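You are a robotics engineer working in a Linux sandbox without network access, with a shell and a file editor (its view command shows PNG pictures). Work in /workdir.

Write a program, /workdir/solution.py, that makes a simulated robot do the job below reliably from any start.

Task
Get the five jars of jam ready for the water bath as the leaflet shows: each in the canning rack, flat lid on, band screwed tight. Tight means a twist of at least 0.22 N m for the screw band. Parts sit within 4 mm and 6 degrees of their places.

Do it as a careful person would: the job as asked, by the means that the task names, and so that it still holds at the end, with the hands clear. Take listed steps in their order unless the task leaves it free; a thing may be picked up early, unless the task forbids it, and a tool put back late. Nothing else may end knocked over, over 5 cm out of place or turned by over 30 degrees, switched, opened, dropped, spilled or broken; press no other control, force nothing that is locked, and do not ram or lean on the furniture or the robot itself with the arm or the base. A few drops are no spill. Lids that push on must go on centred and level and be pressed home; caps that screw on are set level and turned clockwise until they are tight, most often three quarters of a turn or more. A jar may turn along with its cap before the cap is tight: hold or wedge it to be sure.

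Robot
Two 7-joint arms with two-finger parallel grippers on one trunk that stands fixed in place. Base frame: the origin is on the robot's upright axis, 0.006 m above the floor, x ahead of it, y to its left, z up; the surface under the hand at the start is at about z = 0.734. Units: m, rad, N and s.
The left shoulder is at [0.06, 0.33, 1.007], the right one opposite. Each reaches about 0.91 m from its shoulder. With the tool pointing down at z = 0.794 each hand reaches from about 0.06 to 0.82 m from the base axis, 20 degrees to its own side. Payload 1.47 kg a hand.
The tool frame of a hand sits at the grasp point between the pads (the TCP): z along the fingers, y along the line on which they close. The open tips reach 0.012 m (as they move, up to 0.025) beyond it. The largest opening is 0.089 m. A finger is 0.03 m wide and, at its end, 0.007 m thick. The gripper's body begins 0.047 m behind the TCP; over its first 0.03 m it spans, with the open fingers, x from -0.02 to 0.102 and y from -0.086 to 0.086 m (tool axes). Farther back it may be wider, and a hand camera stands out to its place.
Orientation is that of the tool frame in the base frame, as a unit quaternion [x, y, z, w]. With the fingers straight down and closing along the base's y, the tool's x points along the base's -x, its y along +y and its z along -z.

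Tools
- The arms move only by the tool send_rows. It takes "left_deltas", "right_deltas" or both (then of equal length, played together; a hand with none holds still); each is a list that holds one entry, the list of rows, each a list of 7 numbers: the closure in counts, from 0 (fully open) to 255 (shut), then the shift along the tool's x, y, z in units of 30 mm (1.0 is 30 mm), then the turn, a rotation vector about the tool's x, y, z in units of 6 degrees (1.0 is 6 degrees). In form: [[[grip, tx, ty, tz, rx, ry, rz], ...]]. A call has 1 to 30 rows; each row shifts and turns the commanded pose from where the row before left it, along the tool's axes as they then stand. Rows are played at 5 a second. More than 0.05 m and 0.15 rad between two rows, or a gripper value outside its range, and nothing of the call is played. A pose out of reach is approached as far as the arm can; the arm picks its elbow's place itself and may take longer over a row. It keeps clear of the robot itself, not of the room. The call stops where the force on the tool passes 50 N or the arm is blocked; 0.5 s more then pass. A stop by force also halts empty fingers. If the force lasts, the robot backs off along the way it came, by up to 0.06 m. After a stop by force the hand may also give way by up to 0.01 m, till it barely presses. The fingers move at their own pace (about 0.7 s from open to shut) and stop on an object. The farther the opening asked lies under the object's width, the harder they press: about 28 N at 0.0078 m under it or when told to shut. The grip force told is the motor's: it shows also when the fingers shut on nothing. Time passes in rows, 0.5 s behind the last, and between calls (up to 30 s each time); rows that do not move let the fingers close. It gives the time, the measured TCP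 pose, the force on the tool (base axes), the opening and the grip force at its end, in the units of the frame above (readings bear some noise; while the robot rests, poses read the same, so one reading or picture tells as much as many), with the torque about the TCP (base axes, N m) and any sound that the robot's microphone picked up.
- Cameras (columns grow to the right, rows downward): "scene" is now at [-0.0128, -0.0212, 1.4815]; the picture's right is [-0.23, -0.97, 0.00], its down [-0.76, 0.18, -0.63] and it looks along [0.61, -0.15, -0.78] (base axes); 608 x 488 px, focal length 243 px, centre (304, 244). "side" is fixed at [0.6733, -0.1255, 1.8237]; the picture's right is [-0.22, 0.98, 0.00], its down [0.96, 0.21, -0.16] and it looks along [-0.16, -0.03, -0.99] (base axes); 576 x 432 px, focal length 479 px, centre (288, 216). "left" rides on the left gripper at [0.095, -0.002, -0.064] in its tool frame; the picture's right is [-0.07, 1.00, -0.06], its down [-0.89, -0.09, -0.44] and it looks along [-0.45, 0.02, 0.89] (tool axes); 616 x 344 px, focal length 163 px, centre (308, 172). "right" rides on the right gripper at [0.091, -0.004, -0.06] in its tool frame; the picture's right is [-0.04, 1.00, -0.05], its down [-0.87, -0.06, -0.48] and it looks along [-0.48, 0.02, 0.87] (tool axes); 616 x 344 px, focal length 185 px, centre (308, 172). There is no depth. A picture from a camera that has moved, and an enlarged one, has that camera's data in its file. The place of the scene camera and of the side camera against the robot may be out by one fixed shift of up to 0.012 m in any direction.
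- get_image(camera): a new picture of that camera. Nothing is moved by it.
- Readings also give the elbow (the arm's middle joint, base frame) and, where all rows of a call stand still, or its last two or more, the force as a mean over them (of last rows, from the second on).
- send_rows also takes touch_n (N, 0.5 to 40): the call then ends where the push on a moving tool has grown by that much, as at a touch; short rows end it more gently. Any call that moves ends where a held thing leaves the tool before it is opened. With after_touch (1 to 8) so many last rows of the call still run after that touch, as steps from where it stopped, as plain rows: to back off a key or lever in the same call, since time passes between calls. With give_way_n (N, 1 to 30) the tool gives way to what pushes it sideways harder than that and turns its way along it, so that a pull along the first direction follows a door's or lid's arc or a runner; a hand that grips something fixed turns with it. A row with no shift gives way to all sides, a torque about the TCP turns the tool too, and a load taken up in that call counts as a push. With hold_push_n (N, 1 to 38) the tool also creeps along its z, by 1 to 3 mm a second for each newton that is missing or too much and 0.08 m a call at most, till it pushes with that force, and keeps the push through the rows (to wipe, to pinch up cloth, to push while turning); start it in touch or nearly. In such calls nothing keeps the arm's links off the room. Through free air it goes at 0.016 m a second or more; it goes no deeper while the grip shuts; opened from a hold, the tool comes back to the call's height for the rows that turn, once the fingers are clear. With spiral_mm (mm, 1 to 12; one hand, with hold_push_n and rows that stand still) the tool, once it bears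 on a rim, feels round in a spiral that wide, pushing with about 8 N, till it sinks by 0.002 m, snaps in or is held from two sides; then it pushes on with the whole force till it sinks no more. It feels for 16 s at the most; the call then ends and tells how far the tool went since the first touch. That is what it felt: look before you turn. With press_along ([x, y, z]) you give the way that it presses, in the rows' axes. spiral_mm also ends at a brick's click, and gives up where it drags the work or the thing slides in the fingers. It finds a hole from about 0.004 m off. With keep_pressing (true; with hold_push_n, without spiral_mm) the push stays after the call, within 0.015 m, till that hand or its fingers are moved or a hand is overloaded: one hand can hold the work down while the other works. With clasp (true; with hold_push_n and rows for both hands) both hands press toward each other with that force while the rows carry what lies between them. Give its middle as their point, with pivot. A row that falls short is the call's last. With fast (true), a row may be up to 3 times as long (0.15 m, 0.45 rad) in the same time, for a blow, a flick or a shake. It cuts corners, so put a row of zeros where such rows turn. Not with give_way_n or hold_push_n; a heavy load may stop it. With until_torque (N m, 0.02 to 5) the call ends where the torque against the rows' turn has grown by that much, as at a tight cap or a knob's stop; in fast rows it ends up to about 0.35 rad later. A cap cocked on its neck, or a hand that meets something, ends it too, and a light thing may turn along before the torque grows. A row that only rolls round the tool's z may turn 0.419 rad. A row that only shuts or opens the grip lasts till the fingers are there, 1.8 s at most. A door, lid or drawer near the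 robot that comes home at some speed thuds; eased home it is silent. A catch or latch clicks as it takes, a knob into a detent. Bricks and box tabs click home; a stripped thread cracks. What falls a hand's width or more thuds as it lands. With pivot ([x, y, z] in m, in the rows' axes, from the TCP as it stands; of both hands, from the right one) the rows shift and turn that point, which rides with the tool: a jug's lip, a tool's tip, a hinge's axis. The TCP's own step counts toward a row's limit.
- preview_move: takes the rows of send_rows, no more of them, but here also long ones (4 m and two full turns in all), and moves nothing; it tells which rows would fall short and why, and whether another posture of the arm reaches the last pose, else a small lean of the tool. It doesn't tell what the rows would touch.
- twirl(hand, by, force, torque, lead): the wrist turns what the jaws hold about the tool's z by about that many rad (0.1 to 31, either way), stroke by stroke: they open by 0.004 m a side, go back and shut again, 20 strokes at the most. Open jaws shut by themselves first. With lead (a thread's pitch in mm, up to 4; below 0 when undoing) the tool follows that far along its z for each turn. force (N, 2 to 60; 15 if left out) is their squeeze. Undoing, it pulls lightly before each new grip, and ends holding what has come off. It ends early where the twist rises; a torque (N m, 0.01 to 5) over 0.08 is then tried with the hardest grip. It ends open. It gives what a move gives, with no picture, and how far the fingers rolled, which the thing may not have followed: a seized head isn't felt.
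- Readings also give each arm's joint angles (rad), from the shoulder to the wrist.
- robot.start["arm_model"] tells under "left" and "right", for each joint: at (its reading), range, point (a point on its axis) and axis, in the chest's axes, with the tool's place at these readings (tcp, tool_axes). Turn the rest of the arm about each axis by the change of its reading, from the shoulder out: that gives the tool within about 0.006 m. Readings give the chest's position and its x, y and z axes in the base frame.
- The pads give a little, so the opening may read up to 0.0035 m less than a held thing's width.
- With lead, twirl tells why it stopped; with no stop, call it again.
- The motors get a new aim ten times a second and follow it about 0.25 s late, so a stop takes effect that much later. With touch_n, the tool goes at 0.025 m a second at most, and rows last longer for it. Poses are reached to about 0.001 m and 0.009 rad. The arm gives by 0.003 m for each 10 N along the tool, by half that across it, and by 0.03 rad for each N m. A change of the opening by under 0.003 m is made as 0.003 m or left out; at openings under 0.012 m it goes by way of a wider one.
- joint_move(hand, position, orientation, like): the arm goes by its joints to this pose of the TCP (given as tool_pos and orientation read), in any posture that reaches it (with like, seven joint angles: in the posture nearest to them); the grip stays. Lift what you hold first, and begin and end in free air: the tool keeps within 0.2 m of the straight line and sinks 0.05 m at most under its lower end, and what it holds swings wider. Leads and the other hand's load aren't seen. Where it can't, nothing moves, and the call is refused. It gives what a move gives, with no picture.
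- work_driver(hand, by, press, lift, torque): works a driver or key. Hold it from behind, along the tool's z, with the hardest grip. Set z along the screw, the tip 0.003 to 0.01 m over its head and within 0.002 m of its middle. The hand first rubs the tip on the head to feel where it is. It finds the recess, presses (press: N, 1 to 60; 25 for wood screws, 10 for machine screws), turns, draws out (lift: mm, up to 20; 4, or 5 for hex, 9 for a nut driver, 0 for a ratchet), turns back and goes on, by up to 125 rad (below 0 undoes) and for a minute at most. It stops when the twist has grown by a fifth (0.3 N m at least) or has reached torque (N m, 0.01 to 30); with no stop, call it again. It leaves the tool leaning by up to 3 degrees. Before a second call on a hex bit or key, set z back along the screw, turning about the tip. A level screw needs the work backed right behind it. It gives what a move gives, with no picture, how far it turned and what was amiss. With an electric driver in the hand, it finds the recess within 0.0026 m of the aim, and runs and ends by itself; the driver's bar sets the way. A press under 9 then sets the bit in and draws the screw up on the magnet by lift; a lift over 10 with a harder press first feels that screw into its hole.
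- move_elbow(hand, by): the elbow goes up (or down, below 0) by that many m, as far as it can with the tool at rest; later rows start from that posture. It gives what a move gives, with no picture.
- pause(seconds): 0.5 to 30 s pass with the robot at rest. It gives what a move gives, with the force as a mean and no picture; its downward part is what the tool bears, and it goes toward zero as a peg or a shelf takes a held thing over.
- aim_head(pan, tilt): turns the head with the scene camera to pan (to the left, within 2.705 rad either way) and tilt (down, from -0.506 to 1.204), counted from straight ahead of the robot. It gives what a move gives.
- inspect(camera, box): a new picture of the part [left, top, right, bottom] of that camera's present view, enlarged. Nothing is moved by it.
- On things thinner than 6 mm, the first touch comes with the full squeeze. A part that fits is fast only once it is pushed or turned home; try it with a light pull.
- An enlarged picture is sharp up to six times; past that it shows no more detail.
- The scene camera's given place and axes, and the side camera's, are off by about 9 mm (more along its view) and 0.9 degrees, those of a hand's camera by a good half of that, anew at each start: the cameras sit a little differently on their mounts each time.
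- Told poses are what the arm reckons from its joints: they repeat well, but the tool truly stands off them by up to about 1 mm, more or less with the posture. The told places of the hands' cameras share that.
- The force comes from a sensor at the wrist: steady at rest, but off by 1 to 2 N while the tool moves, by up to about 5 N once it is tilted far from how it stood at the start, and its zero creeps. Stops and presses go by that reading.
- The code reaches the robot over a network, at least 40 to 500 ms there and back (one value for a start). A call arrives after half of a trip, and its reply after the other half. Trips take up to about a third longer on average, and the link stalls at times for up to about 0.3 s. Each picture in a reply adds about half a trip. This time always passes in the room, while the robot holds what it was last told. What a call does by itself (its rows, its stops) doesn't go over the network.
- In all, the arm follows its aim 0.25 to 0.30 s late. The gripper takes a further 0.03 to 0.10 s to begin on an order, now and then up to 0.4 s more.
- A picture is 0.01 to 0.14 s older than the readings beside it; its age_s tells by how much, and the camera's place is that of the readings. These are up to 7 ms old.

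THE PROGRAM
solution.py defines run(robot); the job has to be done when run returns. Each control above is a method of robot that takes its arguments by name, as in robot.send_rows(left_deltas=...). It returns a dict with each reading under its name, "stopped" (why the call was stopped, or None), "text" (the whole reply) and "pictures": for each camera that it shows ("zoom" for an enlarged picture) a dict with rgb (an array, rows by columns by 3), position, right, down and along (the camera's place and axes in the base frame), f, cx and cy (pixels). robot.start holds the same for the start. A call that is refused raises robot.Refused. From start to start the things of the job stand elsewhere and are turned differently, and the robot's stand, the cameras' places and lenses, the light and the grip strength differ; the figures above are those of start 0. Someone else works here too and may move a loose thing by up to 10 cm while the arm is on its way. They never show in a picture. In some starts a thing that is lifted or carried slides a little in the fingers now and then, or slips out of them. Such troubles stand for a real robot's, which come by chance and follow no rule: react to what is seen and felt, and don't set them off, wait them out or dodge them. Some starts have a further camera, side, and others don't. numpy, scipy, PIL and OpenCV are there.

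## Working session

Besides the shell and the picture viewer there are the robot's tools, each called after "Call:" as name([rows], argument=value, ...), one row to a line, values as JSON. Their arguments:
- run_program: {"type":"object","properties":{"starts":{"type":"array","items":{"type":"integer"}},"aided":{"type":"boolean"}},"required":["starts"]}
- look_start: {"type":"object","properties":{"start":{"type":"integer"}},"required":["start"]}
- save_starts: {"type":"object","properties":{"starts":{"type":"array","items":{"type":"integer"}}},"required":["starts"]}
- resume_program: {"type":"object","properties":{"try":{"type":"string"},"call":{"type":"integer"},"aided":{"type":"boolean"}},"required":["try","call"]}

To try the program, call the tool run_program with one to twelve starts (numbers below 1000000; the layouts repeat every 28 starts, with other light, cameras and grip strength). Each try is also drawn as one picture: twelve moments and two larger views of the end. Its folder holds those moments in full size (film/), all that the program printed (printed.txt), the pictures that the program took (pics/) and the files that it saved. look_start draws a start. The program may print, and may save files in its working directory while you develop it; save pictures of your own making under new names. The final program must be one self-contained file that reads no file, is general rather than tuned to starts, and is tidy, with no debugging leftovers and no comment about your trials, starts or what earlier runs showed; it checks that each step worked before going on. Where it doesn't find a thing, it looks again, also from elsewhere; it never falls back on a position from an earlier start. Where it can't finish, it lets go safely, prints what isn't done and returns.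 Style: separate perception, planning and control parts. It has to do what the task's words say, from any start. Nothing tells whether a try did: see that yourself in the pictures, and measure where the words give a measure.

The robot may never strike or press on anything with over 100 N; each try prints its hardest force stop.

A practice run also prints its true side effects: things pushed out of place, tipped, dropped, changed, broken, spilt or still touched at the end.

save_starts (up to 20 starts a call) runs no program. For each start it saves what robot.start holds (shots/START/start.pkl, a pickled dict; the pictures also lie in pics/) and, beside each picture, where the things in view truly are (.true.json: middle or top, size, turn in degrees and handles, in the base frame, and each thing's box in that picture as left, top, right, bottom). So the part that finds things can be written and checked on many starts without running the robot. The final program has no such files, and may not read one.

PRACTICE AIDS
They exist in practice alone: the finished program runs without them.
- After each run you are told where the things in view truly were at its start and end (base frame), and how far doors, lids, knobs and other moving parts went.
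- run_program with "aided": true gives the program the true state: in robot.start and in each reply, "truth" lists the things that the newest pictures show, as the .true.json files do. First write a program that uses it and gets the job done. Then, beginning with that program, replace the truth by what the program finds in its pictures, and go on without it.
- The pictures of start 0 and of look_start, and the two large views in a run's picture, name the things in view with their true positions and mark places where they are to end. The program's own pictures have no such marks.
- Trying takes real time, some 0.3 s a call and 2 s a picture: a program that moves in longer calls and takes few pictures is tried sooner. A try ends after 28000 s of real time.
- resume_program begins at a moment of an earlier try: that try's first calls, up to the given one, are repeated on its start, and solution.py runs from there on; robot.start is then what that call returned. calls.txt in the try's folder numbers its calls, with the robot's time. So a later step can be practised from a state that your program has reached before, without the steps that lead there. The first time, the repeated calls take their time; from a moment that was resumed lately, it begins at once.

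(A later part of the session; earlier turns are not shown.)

```bash
cd /workdir && cat src/3_model.py
```

```text
# =============================================================================
# Planning: what the arms reach and what is in their way
# =============================================================================

class Kinematics:
    """One arm's geometry. Joint angles come as rows of seven, one row for each pose."""

    def __init__(self, model, chest):
        self.zero = np.array(model["at"])
        self.low, self.high = np.array(model["range"]).T
        self.points = chest.apply(model["point"])
        self.axes = np.array([chest.R @ unit(axis) for axis in model["axis"]])
        self.tool = chest @ Pose(np.array(model["tcp"]), turn(rotvec(np.array(model["tool_axes"]).T)))
        self.shoulder = self.points[0]
        self.roll_sign = np.sign(self.axes[6] @ self.tool.R[:, 2])
        self.length = np.linalg.norm(np.diff(self.points[[0, 3, 4]], axis=0), axis=1).sum()

    def forward(self, angles):
        """The tool's poses, and a point on and the direction of each joint's axis."""
        link, points, axes = Pose(np.zeros((len(angles), 3)), np.eye(3)), [], []
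        for point, axis, change in zip(self.points, self.axes, (angles - self.zero).T):
            points.append(link.apply(point))
            axes.append(link.R @ axis)
            R = about(axis, change)
            link = link @ Pose(point - R @ point, R)
        return link @ self.tool, np.stack(points, 1), np.stack(axes, 1)

    def elbow_up(self, goals, wrist=0.0):
        """Rough postures for the goals, with the forearm rolled by the given angle."""
        angles = np.tile([0.0, 0.25, 0.0, 1.7, wrist, 1.2, 0.0], (len(goals), 1))
        angles[:, 0] = self.axes[0, 2] * azimuth((goals.p - 0.25 * goals.R[:, :, 2] - self.shoulder).T)
        return angles

    def solve(self, goals, near=None):
        """Postures for the goals, and their costs: infinite where out of reach."""
        angles = self.elbow_up(goals) if near is None else near
        for _ in range(14):
            tool, points, axes = self.forward(angles)
            rest = tool.R.swapaxes(1, 2) @ goals.R
            roll = np.arctan2(rest[:, 1, 0] - rest[:, 0, 1], rest[:, 0, 0] + rest[:, 1, 1])
            miss = np.c_[goals.p - tool.p, 0.2 * rotvec(goals.R @ (tool.R @ about(UP, roll)).swapaxes(1, 2))]
            rates = np.concatenate([np.cross(axes, tool.p[:, None] - points), 0.2 * axes], 2)
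            change = rates @ np.linalg.solve(rates.swapaxes(1, 2) @ rates + 1e-4 * np.eye(6), miss[..., None])
            angles = angles + change[..., 0] / np.maximum(1.0, np.abs(change).max(1) / 0.4)
            angles[:, 6] = wrap(angles[:, 6] + self.roll_sign * roll)
        span = np.linalg.norm(points[:, 4] - self.shoulder, axis=1)
        leeway = np.minimum(angles - self.low, self.high - angles)
        cost = (penalty(self.length - span, 0.015, 0.06) + penalty(span, 0.17, 0.28)
                + penalty(leeway[:, :6].min(1), 0.1, 0.4) + penalty(leeway[:, 6], 0.3, 0.8))
        return angles, np.where(np.linalg.norm(miss, axis=1) < 0.001, cost, np.inf)


def penalty(margin, least, enough):
    """0 for an ample margin, rising to 1 at the least one, infinite below it."""
    return np.where(margin < least, np.inf, np.clip((enough - margin) / (enough - least), 0, 1) ** 2)


def tip_length(opening):
    """How far the fingertips reach beyond the tool point."""
    return np.interp(opening, [0.0, 0.042, 0.054, 0.072, 0.089], [0.025, 0.0233, 0.0215, 0.018, 0.012])


def box_distance(points, low, high):
    outside = np.maximum(low - points, points - high)
    return np.linalg.norm(np.maximum(outside, 0), axis=-1) + np.minimum(outside.max(-1), 0)


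class Shape:
    """A hand as boxes in its tool frame, with the fingers anywhere between two openings."""

    def __init__(self, camera, narrow, wide):
        tip, inner, outer = tip_length(narrow), narrow / 2, wide / 2
        finger = np.array([[[-PAD_HALF_WIDTH, inner, tip - 0.04], [PAD_HALF_WIDTH, outer + 0.0075, tip]],
                           [[-0.009, inner, tip - 0.045], [0.009, outer + 0.0135, tip - 0.009]],
                           [[-0.018, inner, tip - 0.062], [0.018, outer + 0.026, tip - 0.04]],
                           [[-0.012, inner, tip - 0.095], [0.012, outer + 0.046, tip - 0.06]]])
        body = np.array([[[-0.028, -0.053, -0.09], [0.028, 0.053, -0.047]],
                         [[-0.038, -0.053, -0.16], [0.038, 0.053, -0.09]],
                         [[-0.057, -0.028, -0.122], [-0.028, 0.028, -0.083]],
                         [[-0.043, -0.058, -0.3], [0.043, 0.058, -0.16]],
                         [[0.03, -0.008, -0.135], [camera[0], 0.008, camera[2] - 0.02]],
                         camera + np.array([[-0.015, -0.015, -0.04], [0.025, 0.015, 0.002]])])
        body += np.array([-0.004, 0.004])[:, None]
        self.boxes = np.vstack([finger, np.sort(finger * [1, -1, 1], axis=1), body])
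        spacings = [0.007, 0.007, 0.02, 0.02] * 2 + [0.025] * len(body)
        self.points = np.vstack([self.skin(*box, spacing) for box, spacing in zip(self.boxes, spacings)])

    @staticmethod
    def skin(low, high, spacing):
        sides = [np.linspace(a, b, int(np.ceil((b - a) / spacing)) + 1) for a, b in zip(low, high)]
        points = np.stack(np.meshgrid(*sides), -1).reshape(-1, 3)
        return points[((points == low) | (points == high)).sum(1) >= 2]

    def distance(self, points):
        return min(box_distance(points, *box).min() for box in self.boxes)


class Obstacles:
    """The things on the table as upright cylinders, with the leaflet and the ground."""

    def __init__(self, rack, parts, leaflet, ground):
        self.rack, self.leaflet, self.ground = rack, leaflet, ground
        tops = [(rack.centre, PLATE_RADIUS), (rack.centre + UP * KNOB_HEIGHT * rack.scale, KNOB_RADIUS)]
        tops += [(rack.seat(ring) + UP * RING_HEIGHT * rack.scale, RING_RADIUS) for ring in range(COUNT)]
        for part in parts:
            steps = JAR_PROFILE if part.kind == "jar" else [(RADIUS[part.kind], 0.0)]
            highest = part.top + UP * part.radius * np.sin(part.tilt)
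            tops += [(highest - part.axis * depth * rack.scale, radius) for radius, depth in steps]
        self.cylinders = [(top, radius * rack.scale) for top, radius in tops]

    def to_leaflet(self, points):
        if self.leaflet is None:
            return np.full(np.shape(points)[:-1], np.inf)
        width, length = LEAFLET_SIZE
        return box_distance(self.leaflet.inverse().apply(points), [0.0, -width / 2, -0.1], [0.3, width / 2, length])

    def clearance(self, points):
        """For each row of points, the least distance from anything but the ground."""
        least = np.minimum(self.to_leaflet(points).min(1) - 0.01, 0.03)
        for top, radius in self.cylinders:
            rows, columns = np.nonzero(points[..., 2] < top[2] + 0.03)
            offsets = points[rows, columns] - top
            np.minimum.at(least, rows, np.maximum(np.hypot(offsets[:, 0], offsets[:, 1]) - radius, offsets[:, 2]))
        return least

    def cost(self, poses, shape):
        """How tight the poses are for the hand; far to the sides there may be walls."""
        points = poses.apply(shape.points)
        aside = np.maximum(np.abs(points[..., 1] - self.rack.centre[1]).max(1) - 0.5, 0)
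        grounded = (points[..., 2] - self.ground.height(points)).min(1) < 0.001
        return np.where(grounded, np.inf, 2 * penalty(self.clearance(points), 0.0005, 0.012) + 15 * aside)


# =============================================================================
# Planning: holds, strokes and paths
# =============================================================================

YAWS = np.radians(np.arange(0, 360, 10))
LEANS = np.radians([0, 8, 16, 24, 32, -8, -16])
# How far the fingertips go under a part's top, the preferred depth first.
DEPTHS = {"jar": (0.031,), "lid": (0.0045, 0.0028), "band": (0.012, 0.009, 0.006)}
LEAST_DEPTH = {"jar": 0.0235, "lid": 0.0025, "band": 0.004}
# How much wider than a part the jaws open, on the table and in the rack.
WIDE, SNUG = 0.018, 0.009


def pointing(lean):
    """The tool's axes, fingers down and camera ahead, with the wrist leaning back."""
    return about(Y, -lean) @ np.diag([1.0, -1.0, -1.0])


def hold_at(part, lean, depth):
    """The tool in the part's frame when its fingertips are that far under the top."""
    R = pointing(lean)
    return Pose(-UP * depth - R[:, 2] * tip_length(2 * part.radius), R)


def holds_of(part):
    """The ways to hold a part, with what each costs."""
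    for lean in LEANS:
        for depth in DEPTHS[part.kind]:
            if part.kind != "lid":
                depth -= PAD_HALF_WIDTH * abs(np.sin(lean)) / part.scale
            if depth >= LEAST_DEPTH[part.kind]:
                yield hold_at(part, lean, depth * part.scale), abs(lean) + 200 * (DEPTHS[part.kind][0] - depth)


def around(part, hold, yaws=YAWS):
    """The tool's poses for a hold, all round the part's axis."""
    return Pose(part.top, tilt_to(part.axis) @ about(UP, yaws)) @ hold


def aligned(pose, held, place):
    """The tool pose nearest to this one that has the held part upright at its place."""
    R = tilt_to(pose.R @ held.axis).T @ pose.R
    return Pose(place.top - R @ held.top, R)


def between(start, goal, step):
    """Evenly spaced poses up to the goal."""
    rest = rotvec(start.R.T @ goal.R)
    count = max(np.linalg.norm(goal.p - start.p) / step, np.linalg.norm(rest) / TURN_STEP, 1)
    shares = np.linspace(0, 1, int(np.ceil(count)) + 1)[1:]
    return Pose(start.p + np.outer(shares, goal.p - start.p), start.R @ about(rest, shares))


@dataclass
class Twist:
    """Where the turning hand holds a band while the other one presses on the lid."""
    hand: str
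    grip: Pose
    ready: Pose
    approach: Pose
    press: Pose
    posture: np.ndarray


class Planner:
    def __init__(self, kinematics, cameras):
        self.kinematics, self.cameras = kinematics, cameras

    def shape(self, hand, part, spare):
        return Shape(self.cameras[hand], 2 * part.radius, 2 * part.radius + spare)

    def rate(self, hand, poses, shape, obstacles):
        """The cost of working at each pose, coming from above, and the wrist's roll there."""
        height = obstacles.rack.table + CARRY_HEIGHT
        angles, cost = self.kinematics[hand].solve(poses.shifted(np.outer(height - poses.p[:, 2], UP)))
        fit = np.isfinite(cost)
        if fit.any():
            cost[fit] += obstacles.cost(poses[fit], shape)
        return cost, angles[:, 6]

    def hold_costs(self, hand, part, spare, obstacles):
        """For each way to hold the part, the cost of the best pose that holds it so."""
        if level_distance(part.top, self.kinematics[hand].shoulder) > 0.87:
            return np.array([np.inf for _ in holds_of(part)])
        shape = self.shape(hand, part, spare)
        poses = Pose.join([around(part, hold, YAWS[::2]) for hold, _ in holds_of(part)])
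        return self.rate(hand, poses, shape, obstacles)[0].reshape(-1, len(YAWS[::2])).min(1)

    def transfer(self, parts, places, obstacles_without, busy):
        """Which hand takes which part to which place next, so that all can be served."""
        own = np.array([cost for _, cost in holds_of(parts[0])])
        picks, puts = (np.array([[self.hold_costs(hand, part, spare, obstacles_without(part)) for hand in HANDS]
                                 for part in group]) for group, spare in ((parts, WIDE), (places, SNUG)))
        costs = (picks[:, None] + puts[None] + own).min(3)
        pairs = list(zip(*linear_sum_assignment(np.minimum(costs.min(2), 50.0))))
        change = [0.0 if hand == busy else 0.2 for hand in HANDS]
        cost, i, j, h = min((costs[i, j, h] + change[h] + 3 * parts[i].failures, i, j, h)
                            for i, j in pairs for h in (0, 1))
        if not np.isfinite(cost):
            raise Mishap(f"no hand can bring a {parts[0].kind} to the rack")
        return HANDS[h], i, j, puts[j, h] + own

    def best_pose(self, hand, part, holds, spare, obstacles, roll):
        """The cheapest pose for any of the holds (with their costs), near the wrist's present roll."""
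        poses = Pose.join([around(part, hold) for hold, _ in holds])
        cost, rolls = self.rate(hand, poses, self.shape(hand, part, spare), obstacles)
        cost += np.repeat([extra for _, extra in holds], len(YAWS)) + 0.06 * np.abs(rolls - roll)
        if not np.isfinite(cost.min()):
            raise Mishap(f"the {hand} hand has no room at the {part.kind}")
        return poses[cost.argmin()]

    def stroke(self, hand, band, holds, obstacles):
        """The start and the angle of the longest clockwise turn, for the first hold that turns well."""
        strokes = []
        for rank, hold in enumerate(holds):
            poses = around(band, hold, -YAWS)
            cost, rolls = self.rate(hand, poses, self.shape(hand, band, SNUG), obstacles)
            free = np.isfinite(cost + np.roll(cost, -1)) & (np.abs(np.roll(rolls, -1) - rolls) < 1.0)
            angles = YAWS[[np.roll(free, -start).argmin() for start in range(len(YAWS))]]
            strokes.append((min(angles.max(), 3.5) - 0.2 * rank, poses[angles.argmax()], angles.max()))
        _, start, angle = max(strokes, key=lambda stroke: stroke[0])
        if angle < 0.15:
            raise Mishap(f"the {hand} hand has no room to turn the band")
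        return start, angle

    def twists(self, band, obstacles):
        """The ways to tighten a band with two hands, the best first."""
        options = []
        for hand, lean, slope in product(HANDS, np.radians([16, 23, 30]), np.radians([24, 30, 36])):
            other = OTHER[hand]
            turner, presser = self.shape(hand, band, SNUG), Shape(self.cameras[other], PRESS_OPENING, PRESS_OPENING)
            hold = hold_at(band, -lean, DEPTHS["band"][0] * band.scale)
            R = pointing(np.pi / 2 - slope)
            touch = Pose(-UP * LID_RECESS * band.scale - R @ [-PAD_HALF_WIDTH, 0, tip_length(PRESS_OPENING)], R)
            gap = min(turner.distance((hold.swung(UP, swing).inverse() @ touch).apply(presser.points))
                      for swing in (-TWIST_STROKE / 2, TWIST_STROKE / 2))
            if gap < 0:
                continue
            grips = around(band, hold, YAWS + TWIST_STROKE / 2)
            ways_in = [around(band, touch.shifted(-back * X + up * UP))
                       for back, up in ((0.10, 0.08), (0.04, 0.02), (0.0, 0.0))]
            cost = (self.rate(hand, grips, turner, obstacles)[0] + obstacles.cost(ways_in[-1], presser)
                    + self.rate(hand, grips.swung(band.top, -TWIST_STROKE), turner, obstacles)[0]
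                    + penalty(gap, 0.0, 0.006) + penalty(-SIDE[other] * np.sin(YAWS), 0.3, 0.9) + lean + 3 * slope)
            for poses in ways_in[::-2]:
                angles, strain = self.kinematics[other].solve(poses, self.kinematics[other].elbow_up(poses, 0.9))
                cost += strain + penalty(angles[:, 5], 0.4, 0.9)
            options += [(cost[k], Twist(hand, grips[k], *(poses[k] for poses in ways_in), angles[k]))
                        for k in np.flatnonzero(np.isfinite(cost))]
        return [twist for _, twist in sorted(options, key=lambda option: option[0])]

    def path(self, hand, start, goal, obstacles):
        """The postures by which an arm goes from one posture in free air to another, clear of things."""
        kinematics, skin = self.kinematics[hand], Shape(self.cameras[hand], 0.05, 0.08).points

        def is_clear(postures):
            poses = kinematics.forward(np.vstack([np.linspace(a, b, 15) for a, b in zip(postures, postures[1:])]))[0]
            room = obstacles.to_leaflet(poses.apply(skin)).min(1) if obstacles else np.ones(2)
            heights = poses.p[:, 2]
            return heights.min() > heights[[0, -1]].min() - 0.008 and room.min() > min(*room[[0, -1]], 0.03) - 0.003

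        if is_clear([start, goal]):
            return [goal]
        halfway = (start + goal)[None] / 2
        for back, up in product((0.0, 0.04, 0.08, 0.12, 0.16), (0.02, 0.05, 0.09)):
            pose = kinematics.forward(halfway)[0].shifted(up * UP - back * X)
            (detour,), (cost,) = kinematics.solve(pose, halfway)
            if np.isfinite(cost) and is_clear([start, detour, goal]):
                return [detour, goal]
        raise Mishap(f"there is no clear way for the {hand} hand")

    def lookouts(self, hand, point, obstacles, attitudes):
        """Poses in reach from which the hand's camera sees the point, turned and tilted as asked."""
        kinematics, shape = self.kinematics[hand], Shape(self.cameras[hand], 0.05, 0.089)
        outward = about(UP, azimuth(point - kinematics.shoulder))
        for yaw, back, aside in attitudes:
            R = outward @ turn([aside, -back, 0.0]) @ about(UP, yaw) @ pointing(0.0)
            place = point - 0.12 * R[:, 2] - 0.03 * R[:, 0]
            place[2] = obstacles.rack.table + CARRY_HEIGHT
            poses = Pose(place - np.outer(np.arange(0, 0.16, 0.01), outward[:, 0]), R)
            good = (kinematics.solve(poses)[1] < 1.5) & (obstacles.clearance(poses.apply(shape.points)) > 0.025)
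            if good.any():
                yield poses[good.argmax()]

    def park(self, hand):
        """High and to its own side, out of the head camera's way."""
        return Pose(np.array([0.33, 0.38 * SIDE[hand], 1.12]), about(UP, -0.5 * SIDE[hand]) @ pointing(0.0))
```

```bash
cd /workdir && cat src/2_parts.py && cat dev/harness.py dev/x_torque.py mk.sh tr.sh ln.sh dev/ed.py dev/yaws.py
```

```text
# =============================================================================
# Perception: jars, lids and bands, by fitting their outlines to edges
# =============================================================================

# Circles that show as edges: radius, depth under the top, and the span of the
# visible arc in half turns from the side that faces the camera.
CIRCLES = {
    "jar": [(0.0216, 0.0, 0.0, 0.35), (0.0237, 0.0, 0.0, 1.0), (0.0222, 0.0, 0.75, 1.0),
            (0.0216, 0.006, 0.45, 1.0), (0.025, 0.006, 0.0, 0.35), (0.0253, 0.0193, 0.0, 0.25),
            (0.0271, 0.0628, 0.0, 0.4)],
    "lid": [(0.0247, 0.0, 0.0, 1.0)],
    "band": [(0.0205, 0.0, 0.0, 1.0), (0.0265, 0.0, 0.0, 1.0), (0.0278, 0.0145, 0.0, 0.35)],
}
JAR_WALL = np.linspace(0.022, 0.058, 10)
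LEAST_SCORE = 0.35
CERTAIN_SCORE = {"jar": 0.38, "lid": 0.65, "band": 0.4}


def edge_field(rgb):
    """Edges as vectors of their doubled direction, up to 1 long for strong ones."""
    colour = cv2.GaussianBlur(log_colour(rgb), (0, 0), 0.7)
    colour = 2.0 * colour - colour.mean(2, keepdims=True)
    gx, gy = cv2.Sobel(colour, -1, 1, 0, scale=0.3), cv2.Sobel(colour, -1, 0, 1, scale=0.3)
    xx, yy, xy = (gx * gx).sum(2), (gy * gy).sum(2), (gx * gy).sum(2)
    return np.dstack([xx - yy, 2 * xy]) / (xx + yy + 0.07)[..., None]


def doubled(normals):
    x, y = normals[..., 0], normals[..., 1]
    return np.stack([x * x - y * y, 2 * x * y], -1)


def outline(part, view):
    """Points on the part's visible edges, their pixels and the edges' normals there."""
    frame = Pose(part.top, tilt_to(part.axis))
    eye = frame.inverse().apply(view.pose.p)
    steps = np.linspace(-1, 1, 48, endpoint=False) + 1 / 48
    points, tangents = [], []
    for radius, depth, start, end in CIRCLES[part.kind]:
        angles = azimuth(eye) + np.pi * steps[(abs(steps) > start) & (abs(steps) < end)]
        points.append(radius * heading(angles) - depth * UP)
        tangents.append(heading(angles + np.pi / 2))
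    if part.kind == "jar" and np.hypot(*eye[:2]) > 1.5 * part.radius:
        for way in (-1, 1):
            angle = azimuth(eye) + way * np.arccos(part.radius / np.hypot(*eye[:2]))
            points.append(RADIUS["jar"] * heading(angle) - JAR_WALL[:, None] * UP)
            tangents.append(np.tile(UP, (len(JAR_WALL), 1)))
    points = frame.apply(part.scale * np.vstack(points))
    pixels = view.project(points)
    along = view.project(points + 1e-4 * np.vstack(tangents) @ frame.R.T) - pixels
    normals = along[:, ::-1] * [1, -1] / np.maximum(np.linalg.norm(along, axis=1, keepdims=True), 1e-9)
    return points, pixels, normals


class Patch:
    """The edges round a part, resampled as a camera aimed at it would see them."""

    def __init__(self, view, part, step, reach=0.008):
        self.step = max(step, view.pixel_size(part.middle))
        self.view = view.aimed(part.middle, np.hypot(part.radius, part.height / 2) * 1.15 + reach, self.step)
        self.edges = edge_field(self.view.rgb)

    def slide(self, part):
        """The part shifted across the view to where its outline fits best."""
        _, pixels, normals = outline(part, self.view)
        cells = np.round(pixels).astype(int)
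        corner = cells.min(0)
        template = np.zeros((*(np.ptp(cells, axis=0)[::-1] + 1), 2), np.float32)
        if template.shape[0] > len(self.edges) or template.shape[1] > len(self.edges):
            return replace(part, score=0.0)
        template[tuple((cells - corner).T[::-1])] = doubled(normals) / len(cells)
        soft = cv2.GaussianBlur(self.edges, (0, 0), 0.7)
        _, score, _, place = cv2.minMaxLoc(cv2.matchTemplate(soft, template, cv2.TM_CCORR))
        top = self.view.on_plane(self.view.project(part.top) + place - corner, part.top[2])
        return replace(part, top=top, score=score)

    def profiles(self, pixels, normals, offsets):
        across = sample(self.edges, pixels[:, None] + offsets[:, None] * normals[:, None])
        return np.einsum("ikc,ic->ik", across, doubled(normals))

    def score(self, part):
        _, pixels, normals = outline(part, self.view)
        return float(self.profiles(pixels, normals, np.zeros(1)).mean())

    def pulls(self, part, width):
        """Weighted linear equations that draw the outline to the nearest edges."""
        points, pixels, normals = outline(part, self.view)
        offsets = np.linspace(-2.5, 2.5, 21) * width
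        window = np.exp(-0.5 * (offsets / width) ** 2)
        votes = np.maximum(self.profiles(pixels, normals, offsets), 0) ** 2 * window / window.sum()
        mass = votes.sum(1)
        planes = np.c_[normals, -((pixels - self.view.centre) * normals).sum(1) / self.view.f]
        planes = planes @ self.view.pose.R.T
        sizes = (points - self.view.pose.p) @ self.view.pose.R[:, 2] / self.view.f
        rows = np.c_[planes, np.cross(points - part.top, planes), sizes * (votes @ offsets) / (mass + 1e-6)]
        weights = np.sqrt(mass / (mass + 0.08) * 30 / len(points)) / self.step
        return rows * weights[:, None]


def refine(patch, part, guess, spread, widths):
    """Settle the part on the edges, held to the guess's height and axis by their spreads."""
    for width in np.repeat(widths, 4):
        height = np.r_[UP, 0, 0, 0, guess.top[2] - part.top[2]] / spread[0]
        tilt = np.c_[np.zeros((3, 3)), np.eye(3), np.cross(part.axis, guess.axis)] / spread[1]
        damping = np.c_[np.diag([100, 100, 100, 10, 10, 10]), np.zeros(6)]
        rows = np.vstack([patch.pulls(part, width), height, tilt, damping])
        change = np.linalg.lstsq(rows[:, :6], rows[:, 6], rcond=None)[0]
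        part = replace(part, top=part.top + change[:3], axis=turn(change[3:]) @ part.axis)
    return replace(part, score=patch.score(part))


def tilted(part, tilt, count, depth=0.0):
    """The part tilted to several sides, about a point at that depth under its top."""
    sides = heading(2 * np.pi * np.arange(count) / count) @ tilt_to(part.axis).T
    axes = [turn(side * tilt) @ part.axis for side in sides]
    return [replace(part, top=part.top + depth * (axis - part.axis), axis=axis) for axis in axes]


def best_of(parts, count):
    return sorted(parts, key=lambda part: -part.score)[:count]


def fit_part(view, guess, reach=0.012, spread=(0.005, 0.2)):
    """The best fit within reach of the guess, trying heights and tilts as their spreads allow."""
    close = view.camera != "scene"
    coarse, fine = Patch(view, guess, 0.0008, reach), Patch(view, guess, 0.0004, reach + 0.005)
    tries = [guess] + [part for tilt, count in ((0.11, 6), (0.22, 10), (0.33, 14)) if tilt < 2 * spread[1]
                       for part in tilted(guess, tilt, count)]
    lifts = (0.0, -0.005, 0.005) if close and spread[0] > 0.002 else (0.0,)
    tries = [coarse.slide(replace(part, top=part.top + UP * lift)) for part in tries for lift in lifts]
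    best, = best_of([refine(fine, part, guess, spread, [2.0, 1.2]) for part in tries[:1] + best_of(tries[1:], 5)], 1)
    for _ in range(4 if close else 0):
        ray = unit(best.top - view.pose.p)
        tries = [replace(best, top=best.top + ray * shift) for shift in (-0.006, -0.003, 0.0, 0.003, 0.006)]
        tries += tilted(best, 0.07, 4) + tilted(best, 0.04, 4, best.height)
        before, (best,) = best, best_of([refine(fine, part, guess, spread, [1.7, 1.1]) for part in tries], 1)
        if best.score < before.score + 0.01:
            break
    return best


def kind_by_colour(view, part):
    """What the colours of the top's middle and of its margin suggest, or None."""
    frame = Pose(part.top, tilt_to(part.axis))
    radii = np.array([0.005, 0.010, 0.015, 0.019, 0.023]) * part.scale
    points = frame.apply(radii[:, None, None] * heading(np.linspace(0, 2 * np.pi, 24, endpoint=False)))
    colours = sample(view.rgb, view.project(points)) + 4.0
    middle, margin = np.median(colours[:3], (0, 1)), np.median(colours[-1], 0)
    if (colours[:4, :, 0] > 1.9 * colours[:4, :, 1]).mean() > 0.2:
        return "jar"
    if np.abs(np.log(middle / margin)).max() < 0.25 and margin[2] > 0.85 * margin[1] > 0.65 * margin[0]:
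        return "lid"
    if margin[2] < 0.7 * margin[1] or margin[0] > 215:
        return "band"
    return None


def is_seen(view, part):
    """Whether a fit is to be believed where such a part is expected. A bare jar has a lid's outline."""
    return (part.score > LEAST_SCORE and part.tilt < 0.6 and view.shows(outline(part, view)[1]).mean() > 0.7
            and not (part.kind == "lid" and kind_by_colour(view, part) == "jar"))


def is_certain(view, part):
    return is_seen(view, part) and part.score > CERTAIN_SCORE[part.kind] and kind_by_colour(view, part) == part.kind


def round_places(view, centre, half, z, radius):
    """Places in the plane at height z that have a round edge of about that radius."""
    grid = Grid(centre, half, 0.0013)
    edges = edge_field(grid.picture(view, z))
    steps = np.arange(-26, 27) * grid.step
    offsets = np.dstack(np.meshgrid(steps, steps))
    distance = np.linalg.norm(offsets, axis=2, keepdims=True) + 1e-9
    ring = np.exp(-0.5 * ((distance - radius) / 0.003) ** 2)
    kernel = (doubled(offsets / distance) * ring / ring.sum()).astype(np.float32)
    roundness = sum(cv2.filter2D(edges[..., c], -1, kernel[..., c]) for c in (0, 1))
    return [grid.place(cell, z) for cell in peaks(roundness, 0.025 / grid.step, 40, 0.08)]


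def find_parts(view, like, half, allowed):
    """All parts like the given one within half a square's side of it, best first."""
    found = []
    for place in round_places(view, like.top, half, like.top[2], 0.023 * like.scale):
        guess = replace(like, top=place, axis=UP)
        fresh = all(level_distance(place, part.top) > 0.03 for part in found)
        if fresh and allowed(place) and kind_by_colour(view, guess) in (like.kind, None):
            part = fit_part(view, guess, 0.008)
            if is_certain(view, part) and all(level_distance(part.top, other.top) > 0.03 for other in found):
                found.append(part)
    return best_of(found, len(found))


# =============================================================================
# Perception: what else stands on the table
# =============================================================================

def find_leaflet(view, rack):
    """The leaflet's frame, at the middle of its white lower edge behind the rack, or None."""
    white = log_colour(view.rgb).min(2)
    origin = np.r_[rack.centre[:2], rack.table]
    distances, contrast, leaflet = np.arange(0.10, 0.35, 0.002), 0.1, None
    for angle in np.radians(np.arange(-40, 41)):
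        lines = (origin + distances[:, None, None] * heading(angle)
                 + np.linspace(-0.15, 0.15, 31)[:, None] * heading(angle + np.pi / 2))
        shades = sample(white, view.project(lines))
        steps = np.percentile(shades[5:] - shades[:-5], 30, axis=1)
        if steps.max() > contrast:
            contrast = steps.max()
            leaflet = Pose(lines[steps.argmax() + 2, 15], about(UP, angle) @ about(Y, LEAFLET_LEAN))
    if leaflet is None:
        return None
    across, width = np.linspace(-0.42, 0.42, 169), round(LEAFLET_SIZE[0] / 0.005)
    sheet = np.dstack(np.broadcast_arrays(0.0, across, np.linspace(0.005, 0.12, 24)[:, None]))
    steps = np.median(np.gradient(sample(white, view.project(leaflet.apply(sheet))), axis=1), axis=0)
    right = ndimage.uniform_filter1d(steps[:-width] - steps[width:], 3).argmax()
    return leaflet.shifted(leaflet.R[:, 1] * across[right + width // 2])


class Ground:
    """The height of the table top and of the wooden boards on it."""

    def __init__(self, view, rack):
        self.grid = Grid(rack.centre, np.array([0.45, 0.75]), 0.002)
        colour = log_colour(self.grid.picture(view, rack.table + BOARD_THICKNESS))
        warmth = cv2.medianBlur(colour[..., 0] - colour[..., 2], 3)
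        near = np.abs(self.grid.points()[..., :2] - rack.centre[:2]) < [0.15, 0.5]
        wood = (warmth > np.mean(np.percentile(warmth[near.all(2)], [25, 75]))).astype(np.uint8)
        wood = cv2.morphologyEx(wood, cv2.MORPH_OPEN, disc(7))
        wood = cv2.dilate(ndimage.binary_fill_holes(wood).astype(np.uint8), disc(2))
        self.heights = rack.table + BOARD_THICKNESS * wood

    def height(self, points):
        return self.heights[self.grid.cells(points)]


# ======== development harness (not part of the final program) ========
import os, pickle, sys, time, traceback
np.set_printoptions(precision=1, suppress=True, linewidth=200)
_NAMES = {'canning jar': 'jar', 'screw band': 'band', 'flat lid': 'lid', 'canning rack': 'rack'}
_out = []
def _p(*a):
    _out.append(' '.join(str(x) for x in a))
def _stack():
    return '>'.join(f.name for f in traceback.extract_stack()[:-2] if f.name in vars(Job) or f.name in vars(Arm)).replace('attempt>','').replace('work>','').replace('serve_all>','').replace('serve_next>','').replace('>follow','').replace('>play','')
class _Robot:
    def __init__(s, r):
        s.r, s.n, s.truth, s.Refused, s.start = r, 0, None, r.Refused, r.start
    def __getattr__(s, name):
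        def call(**kw):
            t = time.time(); s.n += 1
            rep = getattr(s.r, name)(**kw)
            if rep.get('truth'): s.truth = rep['truth']
            if name not in ('inspect', 'get_image', 'preview_move'):
                h = kw.get('hand') or ('left' if 'left_deltas' in kw else 'right')
                o = {k: v for k, v in kw.items() if 'deltas' not in k and k not in ('press_along', 'pivot', 'keep_pressing', 'like', 'position', 'orientation', 'hand')}
                n = len(kw[h + '_deltas'][0]) if name == 'send_rows' else name
                _p('#%d t%.0f' % (s.n, rep['time']), h[0], _stack(), n, o or '', rep[h + '_tool_pos'], 'F', rep[h + '_contact_force'], 'T', rep[h + '_torque'], 'R', np.degrees(np.arcsin(Rotation.from_quat(rep[h + '_orientation']).as_matrix()[2, :2])), 'o', rep[h + '_opening'], rep[h + '_grip_force'], 'q', np.array(rep[h + '_joint angles']),
                   ('OTHER F %s T %s' % (rep[OTHER[h] + '_contact_force'], rep[OTHER[h] + '_torque'])) if np.linalg.norm(rep[OTHER[h] + '_contact_force']) > 4 else '',
                   'STOP:' + rep['stopped'].replace('the force on the tool changed by as much as was asked', 'TOUCH')[:160] if rep['stopped'] else '', [(k, v) for k, v in rep.items() if k not in s.start and k not in ('stopped', 'text', 'truth') and 'joints allow' not in k and not k.startswith('stopped') and 'mean' not in k] or '')
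            return rep
        return call
_run, _checks = run, []
def run(robot):
    R = _Robot(robot); t0 = time.time()
    def nearest(kind, p):
        ts = [t for t in R.truth or [] if _NAMES.get(t['name']) == kind]
        return min(ts, key=lambda t: np.linalg.norm(t['centre'] - p)) if ts else None
    fit = fit_part
    def traced_fit(view, guess, *a, **k):
        part = fit(view, guess, *a, **k)
        if sys._getframe(1).f_code.co_name != 'find_parts':
            t = nearest(part.kind, part.middle)
            _checks.append(dict(n=R.n, at=_stack(), view=replace(view, rgb=cv2.imencode('.jpg', view.rgb[..., ::-1], [cv2.IMWRITE_JPEG_QUALITY, 97])[1]), guess=guess, args=a, part=part, truth=R.truth))
            _p('   #%d fit' % R.n, _stack(), part.kind, (part.top * 1000), 'moved', (part.top - guess.top) * 1000, 'tilt %.1f score %.2f' % (np.degrees(part.tilt), part.score), kind_by_colour(view, part),
               '| ERR %s tilt %d yaw %d jar %s' % ((part.middle - t['centre']) * 1000, t['tilt'], t['yaw'], nearest('jar', part.middle) and nearest('jar', part.middle)['yaw']) if t else '')
        return part
    globals()['fit_part'] = traced_fit
    init, attempt, follow, survey = Job.__init__, Job.attempt, Job.follow_rack, Job.survey
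    keys = ('rack', 'leaflet', 'ground', 'loose', 'rings', 'twists')
    def plain(x):
        if isinstance(x, (Rack, Part, Pose, Ground, Grid, View)): return ('@', type(x).__name__, plain(vars(x)))
        if isinstance(x, dict): return {k: plain(v) for k, v in x.items()}
        if isinstance(x, list): return [plain(v) for v in x]
        return x
    def rich(x):
        if isinstance(x, tuple) and len(x) == 3 and isinstance(x[0], str) and x[0] == '@':
            o = object.__new__(globals()[x[1]]); vars(o).update(rich(x[2])); return o
        if isinstance(x, dict): return {k: rich(v) for k, v in x.items()}
        if isinstance(x, list): return [rich(v) for v in x]
        return x
    points = {}
    if RESUME:
        saved = pickle.load(open('/workdir/runs/%s/points.pkl' % RESUME[0], 'rb'))
        R.start, R.n = saved['start'], RESUME[1]
    points['start'] = R.start
    def traced_init(s, r):
        init(s, r)
        if RESUME:
            state = rich(saved[RESUME[1]])
            vars(s).update(state['job']); s.cameras.errors = state['errors']; s.arms['left'].readings.update(state['readings'])
            for h in HANDS: s.arms[h].closure = state['closure'][h]
    def traced_attempt(s, step, *a):
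        points[R.n] = pickle.loads(pickle.dumps(plain(dict(job={k: getattr(s, k) for k in keys}, errors=s.cameras.errors, closure={h: s.arms[h].closure for h in HANDS}, readings={k: v for k, v in s.arms['left'].readings.items() if k != 'pictures'}))))
        _p('== POINT', R.n, step.__name__, a, 'real %.0f' % (time.time() - t0))
        def inner(*a):
            try: step(*a)
            except s.troubles as e:
                _p('!! TROUBLE #%d' % R.n, e); raise
        return attempt(s, inner, *a)
    def traced_follow(s, rack):
        t = nearest('rack', rack.centre)
        _p('   #%d rack' % R.n, rack.centre * 1000, 'moved', (rack.centre - s.rack.centre) * 1000, 'dyaw %.1f s %.3f' % (np.degrees(rack.yaw - s.rack.yaw), rack.scale), '| ERR %s %.1f' % (np.r_[(rack.centre - t['centre'])[:2], rack.table - t['foot_top_z'][0]] * 1000, (np.degrees(rack.yaw) - 90 - t['yaw'] + 36) % 72 - 36) if t else '')
        follow(s, rack)
    def traced_survey(s, *a):
        survey(s, *a)
        _p('   survey', [(p.kind, *np.round(p.top[:2], 3).tolist(), round(np.degrees(p.tilt)), round(p.score, 2)) for p in s.loose])
    Job.__init__, Job.attempt, Job.follow_rack, Job.survey = traced_init, traced_attempt, traced_follow, traced_survey
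    try:
        _run(R)
    except Exception:
        print(traceback.format_exc()[-1500:])
    open('trace.txt', 'w').write('\n'.join(_out) + '\n')
    pickle.dump(points, open('points.pkl', 'wb')); pickle.dump(plain(_checks), open('checks.pkl', 'wb'))
    print('calls', R.n, 'real %.0f' % (time.time() - t0))

COUNT_DO = 2
def _open_rings(self, kind, _o=Job.open_rings):
    return _o(self, kind) if sum(kind in r for r in self.rings) < COUNT_DO else []
Job.open_rings = _open_rings
def _rel(self, arm, band, tag):
    rep = arm.robot.inspect(camera=arm.hand, box=[150, 60, 470, 340])
    o = []
    for k in ('screw band', 'flat lid', 'canning jar'):
        ts = [t for t in rep['truth'] if t['name'] == k]
        o.append(min(ts, key=lambda t: level_distance(t['centre'], band.top))['yaw'] if ts else np.nan)
    _p('   REL', tag, o, 'rel', (o[2] - o[0]) % 360, 'lid', (o[2] - o[1]) % 360)
def _twist(self, arm, band, grip):
    _rel(self, arm, band, 'start')
    for way, n in [(1, 3), (1, 3), (-1, 12), (-1, 3), (1, 3)]:
        start = grip if way > 0 else grip.swung(band.top, -TWIST_STROKE)
        arm.settle(start)
        slack = arm.load(band.top)
        arm.grip(0.0)
        tw = [(arm.load(band.top) - slack)[1, 2]]
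        for i in range(n):
            arm.swing(band.top, way * (0.1 if n == 3 else 0.0125), 0.025, rest=0)
            tw.append((arm.load(band.top) - slack)[1, 2])
        arm.grip(2 * band.radius + SNUG)
        _rel(self, arm, band, 'way %d %s' % (way, ' '.join('%.2f' % t for t in tw)))
    return 0.3
Job.twist = _twist
#!/bin/bash
# mk.sh [final | TRY CALL]
cd /workdir
if [ "$1" = final ]; then cat src/*.py > solution.py; else
( cat src/*.py; [ -n "$EXTRA" ] && cat $EXTRA; if [ -n "$1" ]; then echo "RESUME=('$1',$2)"; else echo "RESUME=None"; fi; cat dev/harness.py ) > solution.py; fi
python -m py_compile solution.py && python -m pyflakes solution.py 2>/dev/null; wc -l solution.py
#!/bin/bash
# tr.sh RUN [lines before] [max troubles]
grep -B${2:-2} -m${3:-20} TROUBLE runs/$1/trace.txt | sed -e "s/{'touch_n': \([0-9.]*\)}/tn\1/; s/; the commanded pose is now the measured one//; s/  */ /g; s/, / /g" | cut -c1-250
#!/bin/bash
# ln.sh RUN from to
awk -v a=$2 -v b=$3 '{ if (match($0,/#[0-9]+/)) n=substr($0,RSTART+1,RLENGTH-1)+0; if (n>=a && n<=b) print }' runs/$1/trace.txt | sed -e "s/{'touch_n': \([0-9.]*\)}/tn\1/; s/; the commanded pose is now the measured one//; s/  */ /g; s/, / /g; s/\[('[a-z]*_still pressing with' [0-9]*)\]//" | cut -c1-${4:-250}
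def sub(f,a,b):
    import glob
    f=glob.glob(f'/workdir/src/{f}*')[0] if isinstance(f,int) else f
    s=open(f).read(); assert s.count(a)==1,(f,a,s.count(a)); open(f,'w').write(s.replace(a,b))
def cut(f,a,b,new):
    """replace from the start of a up to (not including) b"""
    import glob
    f=glob.glob(f'/workdir/src/{f}*')[0] if isinstance(f,int) else f
    s=open(f).read(); assert s.count(a)==1,(f,a,s.count(a)); i=s.index(a); j=s.index(b,i+1) if b else len(s); open(f,'w').write(s[:i]+new+s[j:])
from lib import *
C=pickle.load(open(rundir(sys.argv[1])+'/checks.pkl','rb'))
for c in C:
    p=rich(c['part'])
    if p.kind=='band' and c['truth'] and any(k in c['at'] for k in sys.argv[2:] or ['tighten']):
        o=[]
        for k in ('screw band','flat lid','canning jar','canning rack'):
            ts=[t for t in c['truth'] if t['name']==k]
            t=min(ts,key=lambda t:level_distance(t['centre'],p.top)) if ts else None
            o.append((t['yaw'],t['centre']) if t else None)
        print(c['n'],c['at'][-28:],o, 'rel',(o[2][0]-o[0][0])%360 if o[2] else None)
```

```bash
cd /workdir && cat src/1_views.py; ls; ls runs 2>/dev/null | tail -20
```

```text
# =============================================================================
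# Perception: pictures
# =============================================================================

@dataclass
class View:
    """A picture with its camera: the pose's axes are right, down and along."""
    camera: str
    rgb: np.ndarray
    pose: Pose
    f: float
    centre: np.ndarray

    @classmethod
    def of(cls, camera, picture):
        axes = np.array([picture["right"], picture["down"], picture["along"]], float).T
        pose = Pose(np.array(picture["position"], float), Rotation.from_matrix(axes).as_matrix())
        centre = np.array([picture["cx"], picture["cy"]], float) - 0.5
        return cls(camera, np.ascontiguousarray(picture["rgb"]), pose, float(picture["f"]), centre)

    @property
    def size(self):
        return np.array(self.rgb.shape[1::-1])

    def corrected(self, error):
        """This view with a mounting error (shift and turn in camera axes) taken out."""
        return replace(self, pose=self.pose @ Pose(error[:3], turn(error[3:])))

    def project(self, points):
        local = (np.asarray(points) - self.pose.p) @ self.pose.R
        return self.centre + self.f * local[..., :2] / np.maximum(local[..., 2:], 1e-3)

    def shows(self, pixels, border=2):
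        return ((pixels >= border) & (pixels < self.size - 1 - border)).all(-1)

    def on_plane(self, pixels, z):
        local = (np.asarray(pixels, float) - self.centre) / self.f
        rays = local @ self.pose.R[:, :2].T + self.pose.R[:, 2]
        return self.pose.p + rays * (z - self.pose.p[2]) / np.minimum(rays[..., 2:], -1e-3)

    def pixel_size(self, point):
        return float((point - self.pose.p) @ self.pose.R[:, 2]) / self.f

    def aimed(self, point, half, step):
        """The same view turned to the point and cut to a square, one step a pixel there."""
        local = self.pose.inverse().apply(point)
        middle = int(half / step)
        aimed = View(self.camera, self.rgb, Pose(self.pose.p, self.pose.R @ tilt_to(unit(local))),
                     np.linalg.norm(local) / step, np.array([middle, middle], float))
        steps = np.arange(-middle, middle + 1) / aimed.f
        rays = np.dstack([*np.meshgrid(steps, steps), np.ones((len(steps),) * 2)])
        blur = np.clip(0.4 * step / max(self.pixel_size(point), 1e-6), 0.3, 3.0)
        rgb = sample(cv2.GaussianBlur(self.rgb, (0, 0), blur), self.project(aimed.pose.apply(rays)))
        return replace(aimed, rgb=rgb)


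class Grid:
    """A raster over the table: rows run along x, columns along y."""

    def __init__(self, centre, half, step):
        self.low = np.asarray(centre[:2], float) - half
        self.step = step
        self.shape = tuple(np.broadcast_to(np.round(2 * np.asarray(half) / step), 2).astype(int) + 1)

    def place(self, cells, z=0.0):
        xy = self.low + np.asarray(cells) * self.step
        return np.concatenate([xy, np.full(xy.shape[:-1] + (1,), z)], -1)

    def points(self, z=0.0):
        return self.place(np.stack(np.indices(self.shape), -1), z)

    def cells(self, points):
        cells = np.round((np.asarray(points)[..., :2] - self.low) / self.step).astype(int)
        cells = np.clip(cells, 0, np.array(self.shape) - 1)
        return cells[..., 0], cells[..., 1]

    def picture(self, view, z):
        """The plane at height z as if seen from above."""
        return sample(view.rgb, view.project(self.points(z)))


def sample(image, pixels):
    """The image at an array of pixel positions (rows by columns by 2)."""
    return cv2.remap(image, np.ascontiguousarray(pixels, np.float32), None, cv2.INTER_LINEAR)


def log_colour(rgb):
    return np.log(rgb.astype(np.float32) + 12.0)


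def disc(radius):
    return cv2.getStructuringElement(cv2.MORPH_ELLIPSE, (2 * int(round(radius)) + 1,) * 2)


def peaks(score, spacing, count, least):
    """Cells of the highest maxima that lie at least the spacing apart."""
    score, found = np.array(score, np.float32), []
    while len(found) < count and score.max() > least:
        row, column = np.unravel_index(score.argmax(), score.shape)
        found.append((row, column))
        cv2.circle(score, (int(column), int(row)), int(spacing), float(least) - 1.0, -1)
    return found


# =============================================================================
# Perception: the rack, which also serves to calibrate the cameras
# =============================================================================

def dark_spots(picture, step):
    grey = cv2.GaussianBlur(log_colour(picture).mean(2), (0, 0), 0.7)
    return cv2.morphologyEx(grey, cv2.MORPH_BLACKHAT, disc(0.006 / step))


def rack_candidates(view, z):
    """Places within reach where small dark spots crowd as the plate's holes do."""
    grid = Grid((0.55, 0.0), np.array([0.35, 0.5]), 0.002)
    spots = (dark_spots(grid.picture(view, z), grid.step) > 0.25).astype(np.float32)
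    plate = disc(0.1 / grid.step)
    crowd = cv2.GaussianBlur(cv2.filter2D(spots, -1, plate / plate.sum()), (0, 0), 0.006 / grid.step)
    summits = crowd * (crowd == cv2.dilate(crowd, disc(0.02 / grid.step)))
    places = [grid.place(cell, z) for cell in peaks(summits, 0.05 / grid.step, 6, 0.03)]
    return sorted(places, key=lambda place: level_distance(place, view.pose.p))


def hole_pixels(view, centre):
    """Pixel positions of all hole-like spots round the rack's supposed centre."""
    grid = Grid(centre, 0.15, 0.0006)
    spots = dark_spots(grid.picture(view, centre[2]), grid.step)
    mask = (spots > 0.35) & (spots > 0.5 * cv2.dilate(spots, disc(5)))
    _, _, stats, middles = cv2.connectedComponentsWithStats(mask.astype(np.uint8))
    area = stats[:, cv2.CC_STAT_AREA] * grid.step ** 2
    span = stats[:, [cv2.CC_STAT_WIDTH, cv2.CC_STAT_HEIGHT]].max(1) * grid.step
    keep = (area > 5e-6) & (span < 0.0145) & (area > 0.2 * span ** 2)
    return view.project(grid.place(middles[keep, ::-1], centre[2]))


def match_pattern(view, pixels, centre, scales, reach):
    """The rack whose holes best fit the spots; its yaw is known up to one hole."""
    spots = view.on_plane(pixels, centre[2])
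    spots = (spots[:, 0] + 1j * spots[:, 1]).astype(np.complex64)
    pitch = HOLE_RADII[1] - HOLE_RADII[0]
    best = (0.0, Rack(centre, 0.0, 1.0))
    for half, step in ((reach, 0.0015), (0.0015, 0.0003)):
        places = Grid(best[1].centre, half, step).points(centre[2]).reshape(-1, 3)
        offsets = spots - (places[:, :1] + 1j * places[:, 1:2]).astype(np.complex64)
        radii, phases = np.abs(offsets), np.exp(1j * HOLES_PER_CIRCLE * np.angle(offsets))
        for scale in scales:
            circles = (radii / scale - HOLE_RADII[0]) / pitch
            inside = (circles > -0.5) & (circles < len(HOLE_RADII) - 0.5)
            votes = (phases * (inside * np.cos(np.pi * circles) ** 3)).sum(1)
            top = np.abs(votes).argmax()
            if abs(votes[top]) > best[0]:
                yaw = np.angle(votes[top]) / HOLES_PER_CIRCLE - HOLE_PHASE
                best = (abs(votes[top]), Rack(places[top], float(yaw), float(scale)))
    return best[1]


def nearest_yaw(yaw, near, period):
    return near + (yaw - near + period / 2) % period - period / 2


@dataclass
class Sighting:
    """Holes of the plate in one view: their numbers and their pixel positions."""
    view: View
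    holes: np.ndarray
    pixels: np.ndarray
    rack: Rack

    def misfit(self, rack, view):
        return (view.on_plane(self.pixels, rack.centre[2]) - rack.holes()[self.holes])[:, :2]


def sight_rack(view, guess, scales=(1.0,), reach=0.02):
    """Tell the plate's holes apart in a view; None if the pattern isn't there."""
    pixels = hole_pixels(view, guess.centre)
    if len(pixels) < 15:
        return None
    rack = match_pattern(view, pixels, guess.centre, guess.scale * np.asarray(scales), reach)
    rack.yaw = nearest_yaw(rack.yaw, guess.yaw, 2 * np.pi / HOLES_PER_CIRCLE)
    model = rack.holes()[:, :2]
    spots = np.c_[view.on_plane(pixels, rack.centre[2])[:, :2], np.ones(len(pixels))]
    tree, warp = cKDTree(model), np.eye(3)[:, :2]
    for limit in (0.0025, 0.0015, 0.0009, 0.0007):
        distance, holes = tree.query(spots @ warp)
        good = distance < limit
        if good.sum() < max(15, 0.2 * len(pixels)):
            return None
        warp = np.linalg.lstsq(spots[good], model[holes[good]], rcond=None)[0]
    return Sighting(view, holes[good], pixels[good], rack)


def calibrate(sightings, guess):
    """Solve for the rack and for each camera's mounting error together."""
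    cameras = sorted({sighting.view.camera for sighting in sightings})
    spread = [np.repeat([0.012, 0.012] if camera == "scene" else [0.005, 0.008], 3) for camera in cameras]
    spread = np.concatenate(spread + [np.repeat([0.0004, 0.0012], 3)] * len(sightings))

    def unpack(x):
        rack = Rack(guess.centre + 0.01 * x[:3], guess.yaw + 0.01 * x[3], guess.scale + 0.01 * x[4])
        errors = (x[5:] * spread).reshape(-1, 6)
        return rack, dict(zip(cameras, errors)), errors[len(cameras):]

    def residuals(x):
        rack, mounts, plays = unpack(x)
        misfits = [s.misfit(rack, s.view.corrected(mounts[s.view.camera] + play)).ravel() / 0.0005
                   for s, play in zip(sightings, plays)]
        return np.concatenate(misfits + [x[5:]])

    return unpack(least_squares(residuals, np.zeros(5 + len(spread)), method="lm", xtol=1e-4).x)[:2]


def find_rings(views, rack):
    """The rack turned by whole holes so that its rings lie on edges in the views."""
    angles = np.linspace(0, 2 * np.pi, 90, endpoint=False)
    step = 2 * np.pi / HOLES_PER_CIRCLE
    choices = [replace(rack, yaw=rack.yaw + step * k) for k in range(-3, 3)]
    scores = np.zeros(len(choices))
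    for view in views:
        grey = cv2.GaussianBlur(log_colour(view.rgb).mean(2), (0, 0), 0.7)
        for k, choice in enumerate(choices):
            radii = RING_RADIUS * rack.scale + np.linspace(-0.002, 0.001, 7)
            for ring in range(COUNT):
                middle = choice.seat(ring) + UP * RING_HEIGHT * rack.scale
                across = sample(grey, view.project(middle + radii[:, None, None] * heading(angles)))
                scores[k] += np.minimum(np.ptp(across, axis=0), 0.25).mean()
    return choices[scores.argmax()]

__pycache__
dev
ln.sh
m.py
mk.sh
mont.py
pics
runs
shots
solution.py
src
start0
tab.py
tr.sh
008_start1
009_start1
010_start1
011_start1
012_start0
012_start5
012_start9
013_start31
013_start39
013_start41
013_start43
014_start1
015_start1
015_start2
015_start3
015_start4
016_start3
016_start4
016_start5
017_start3
```

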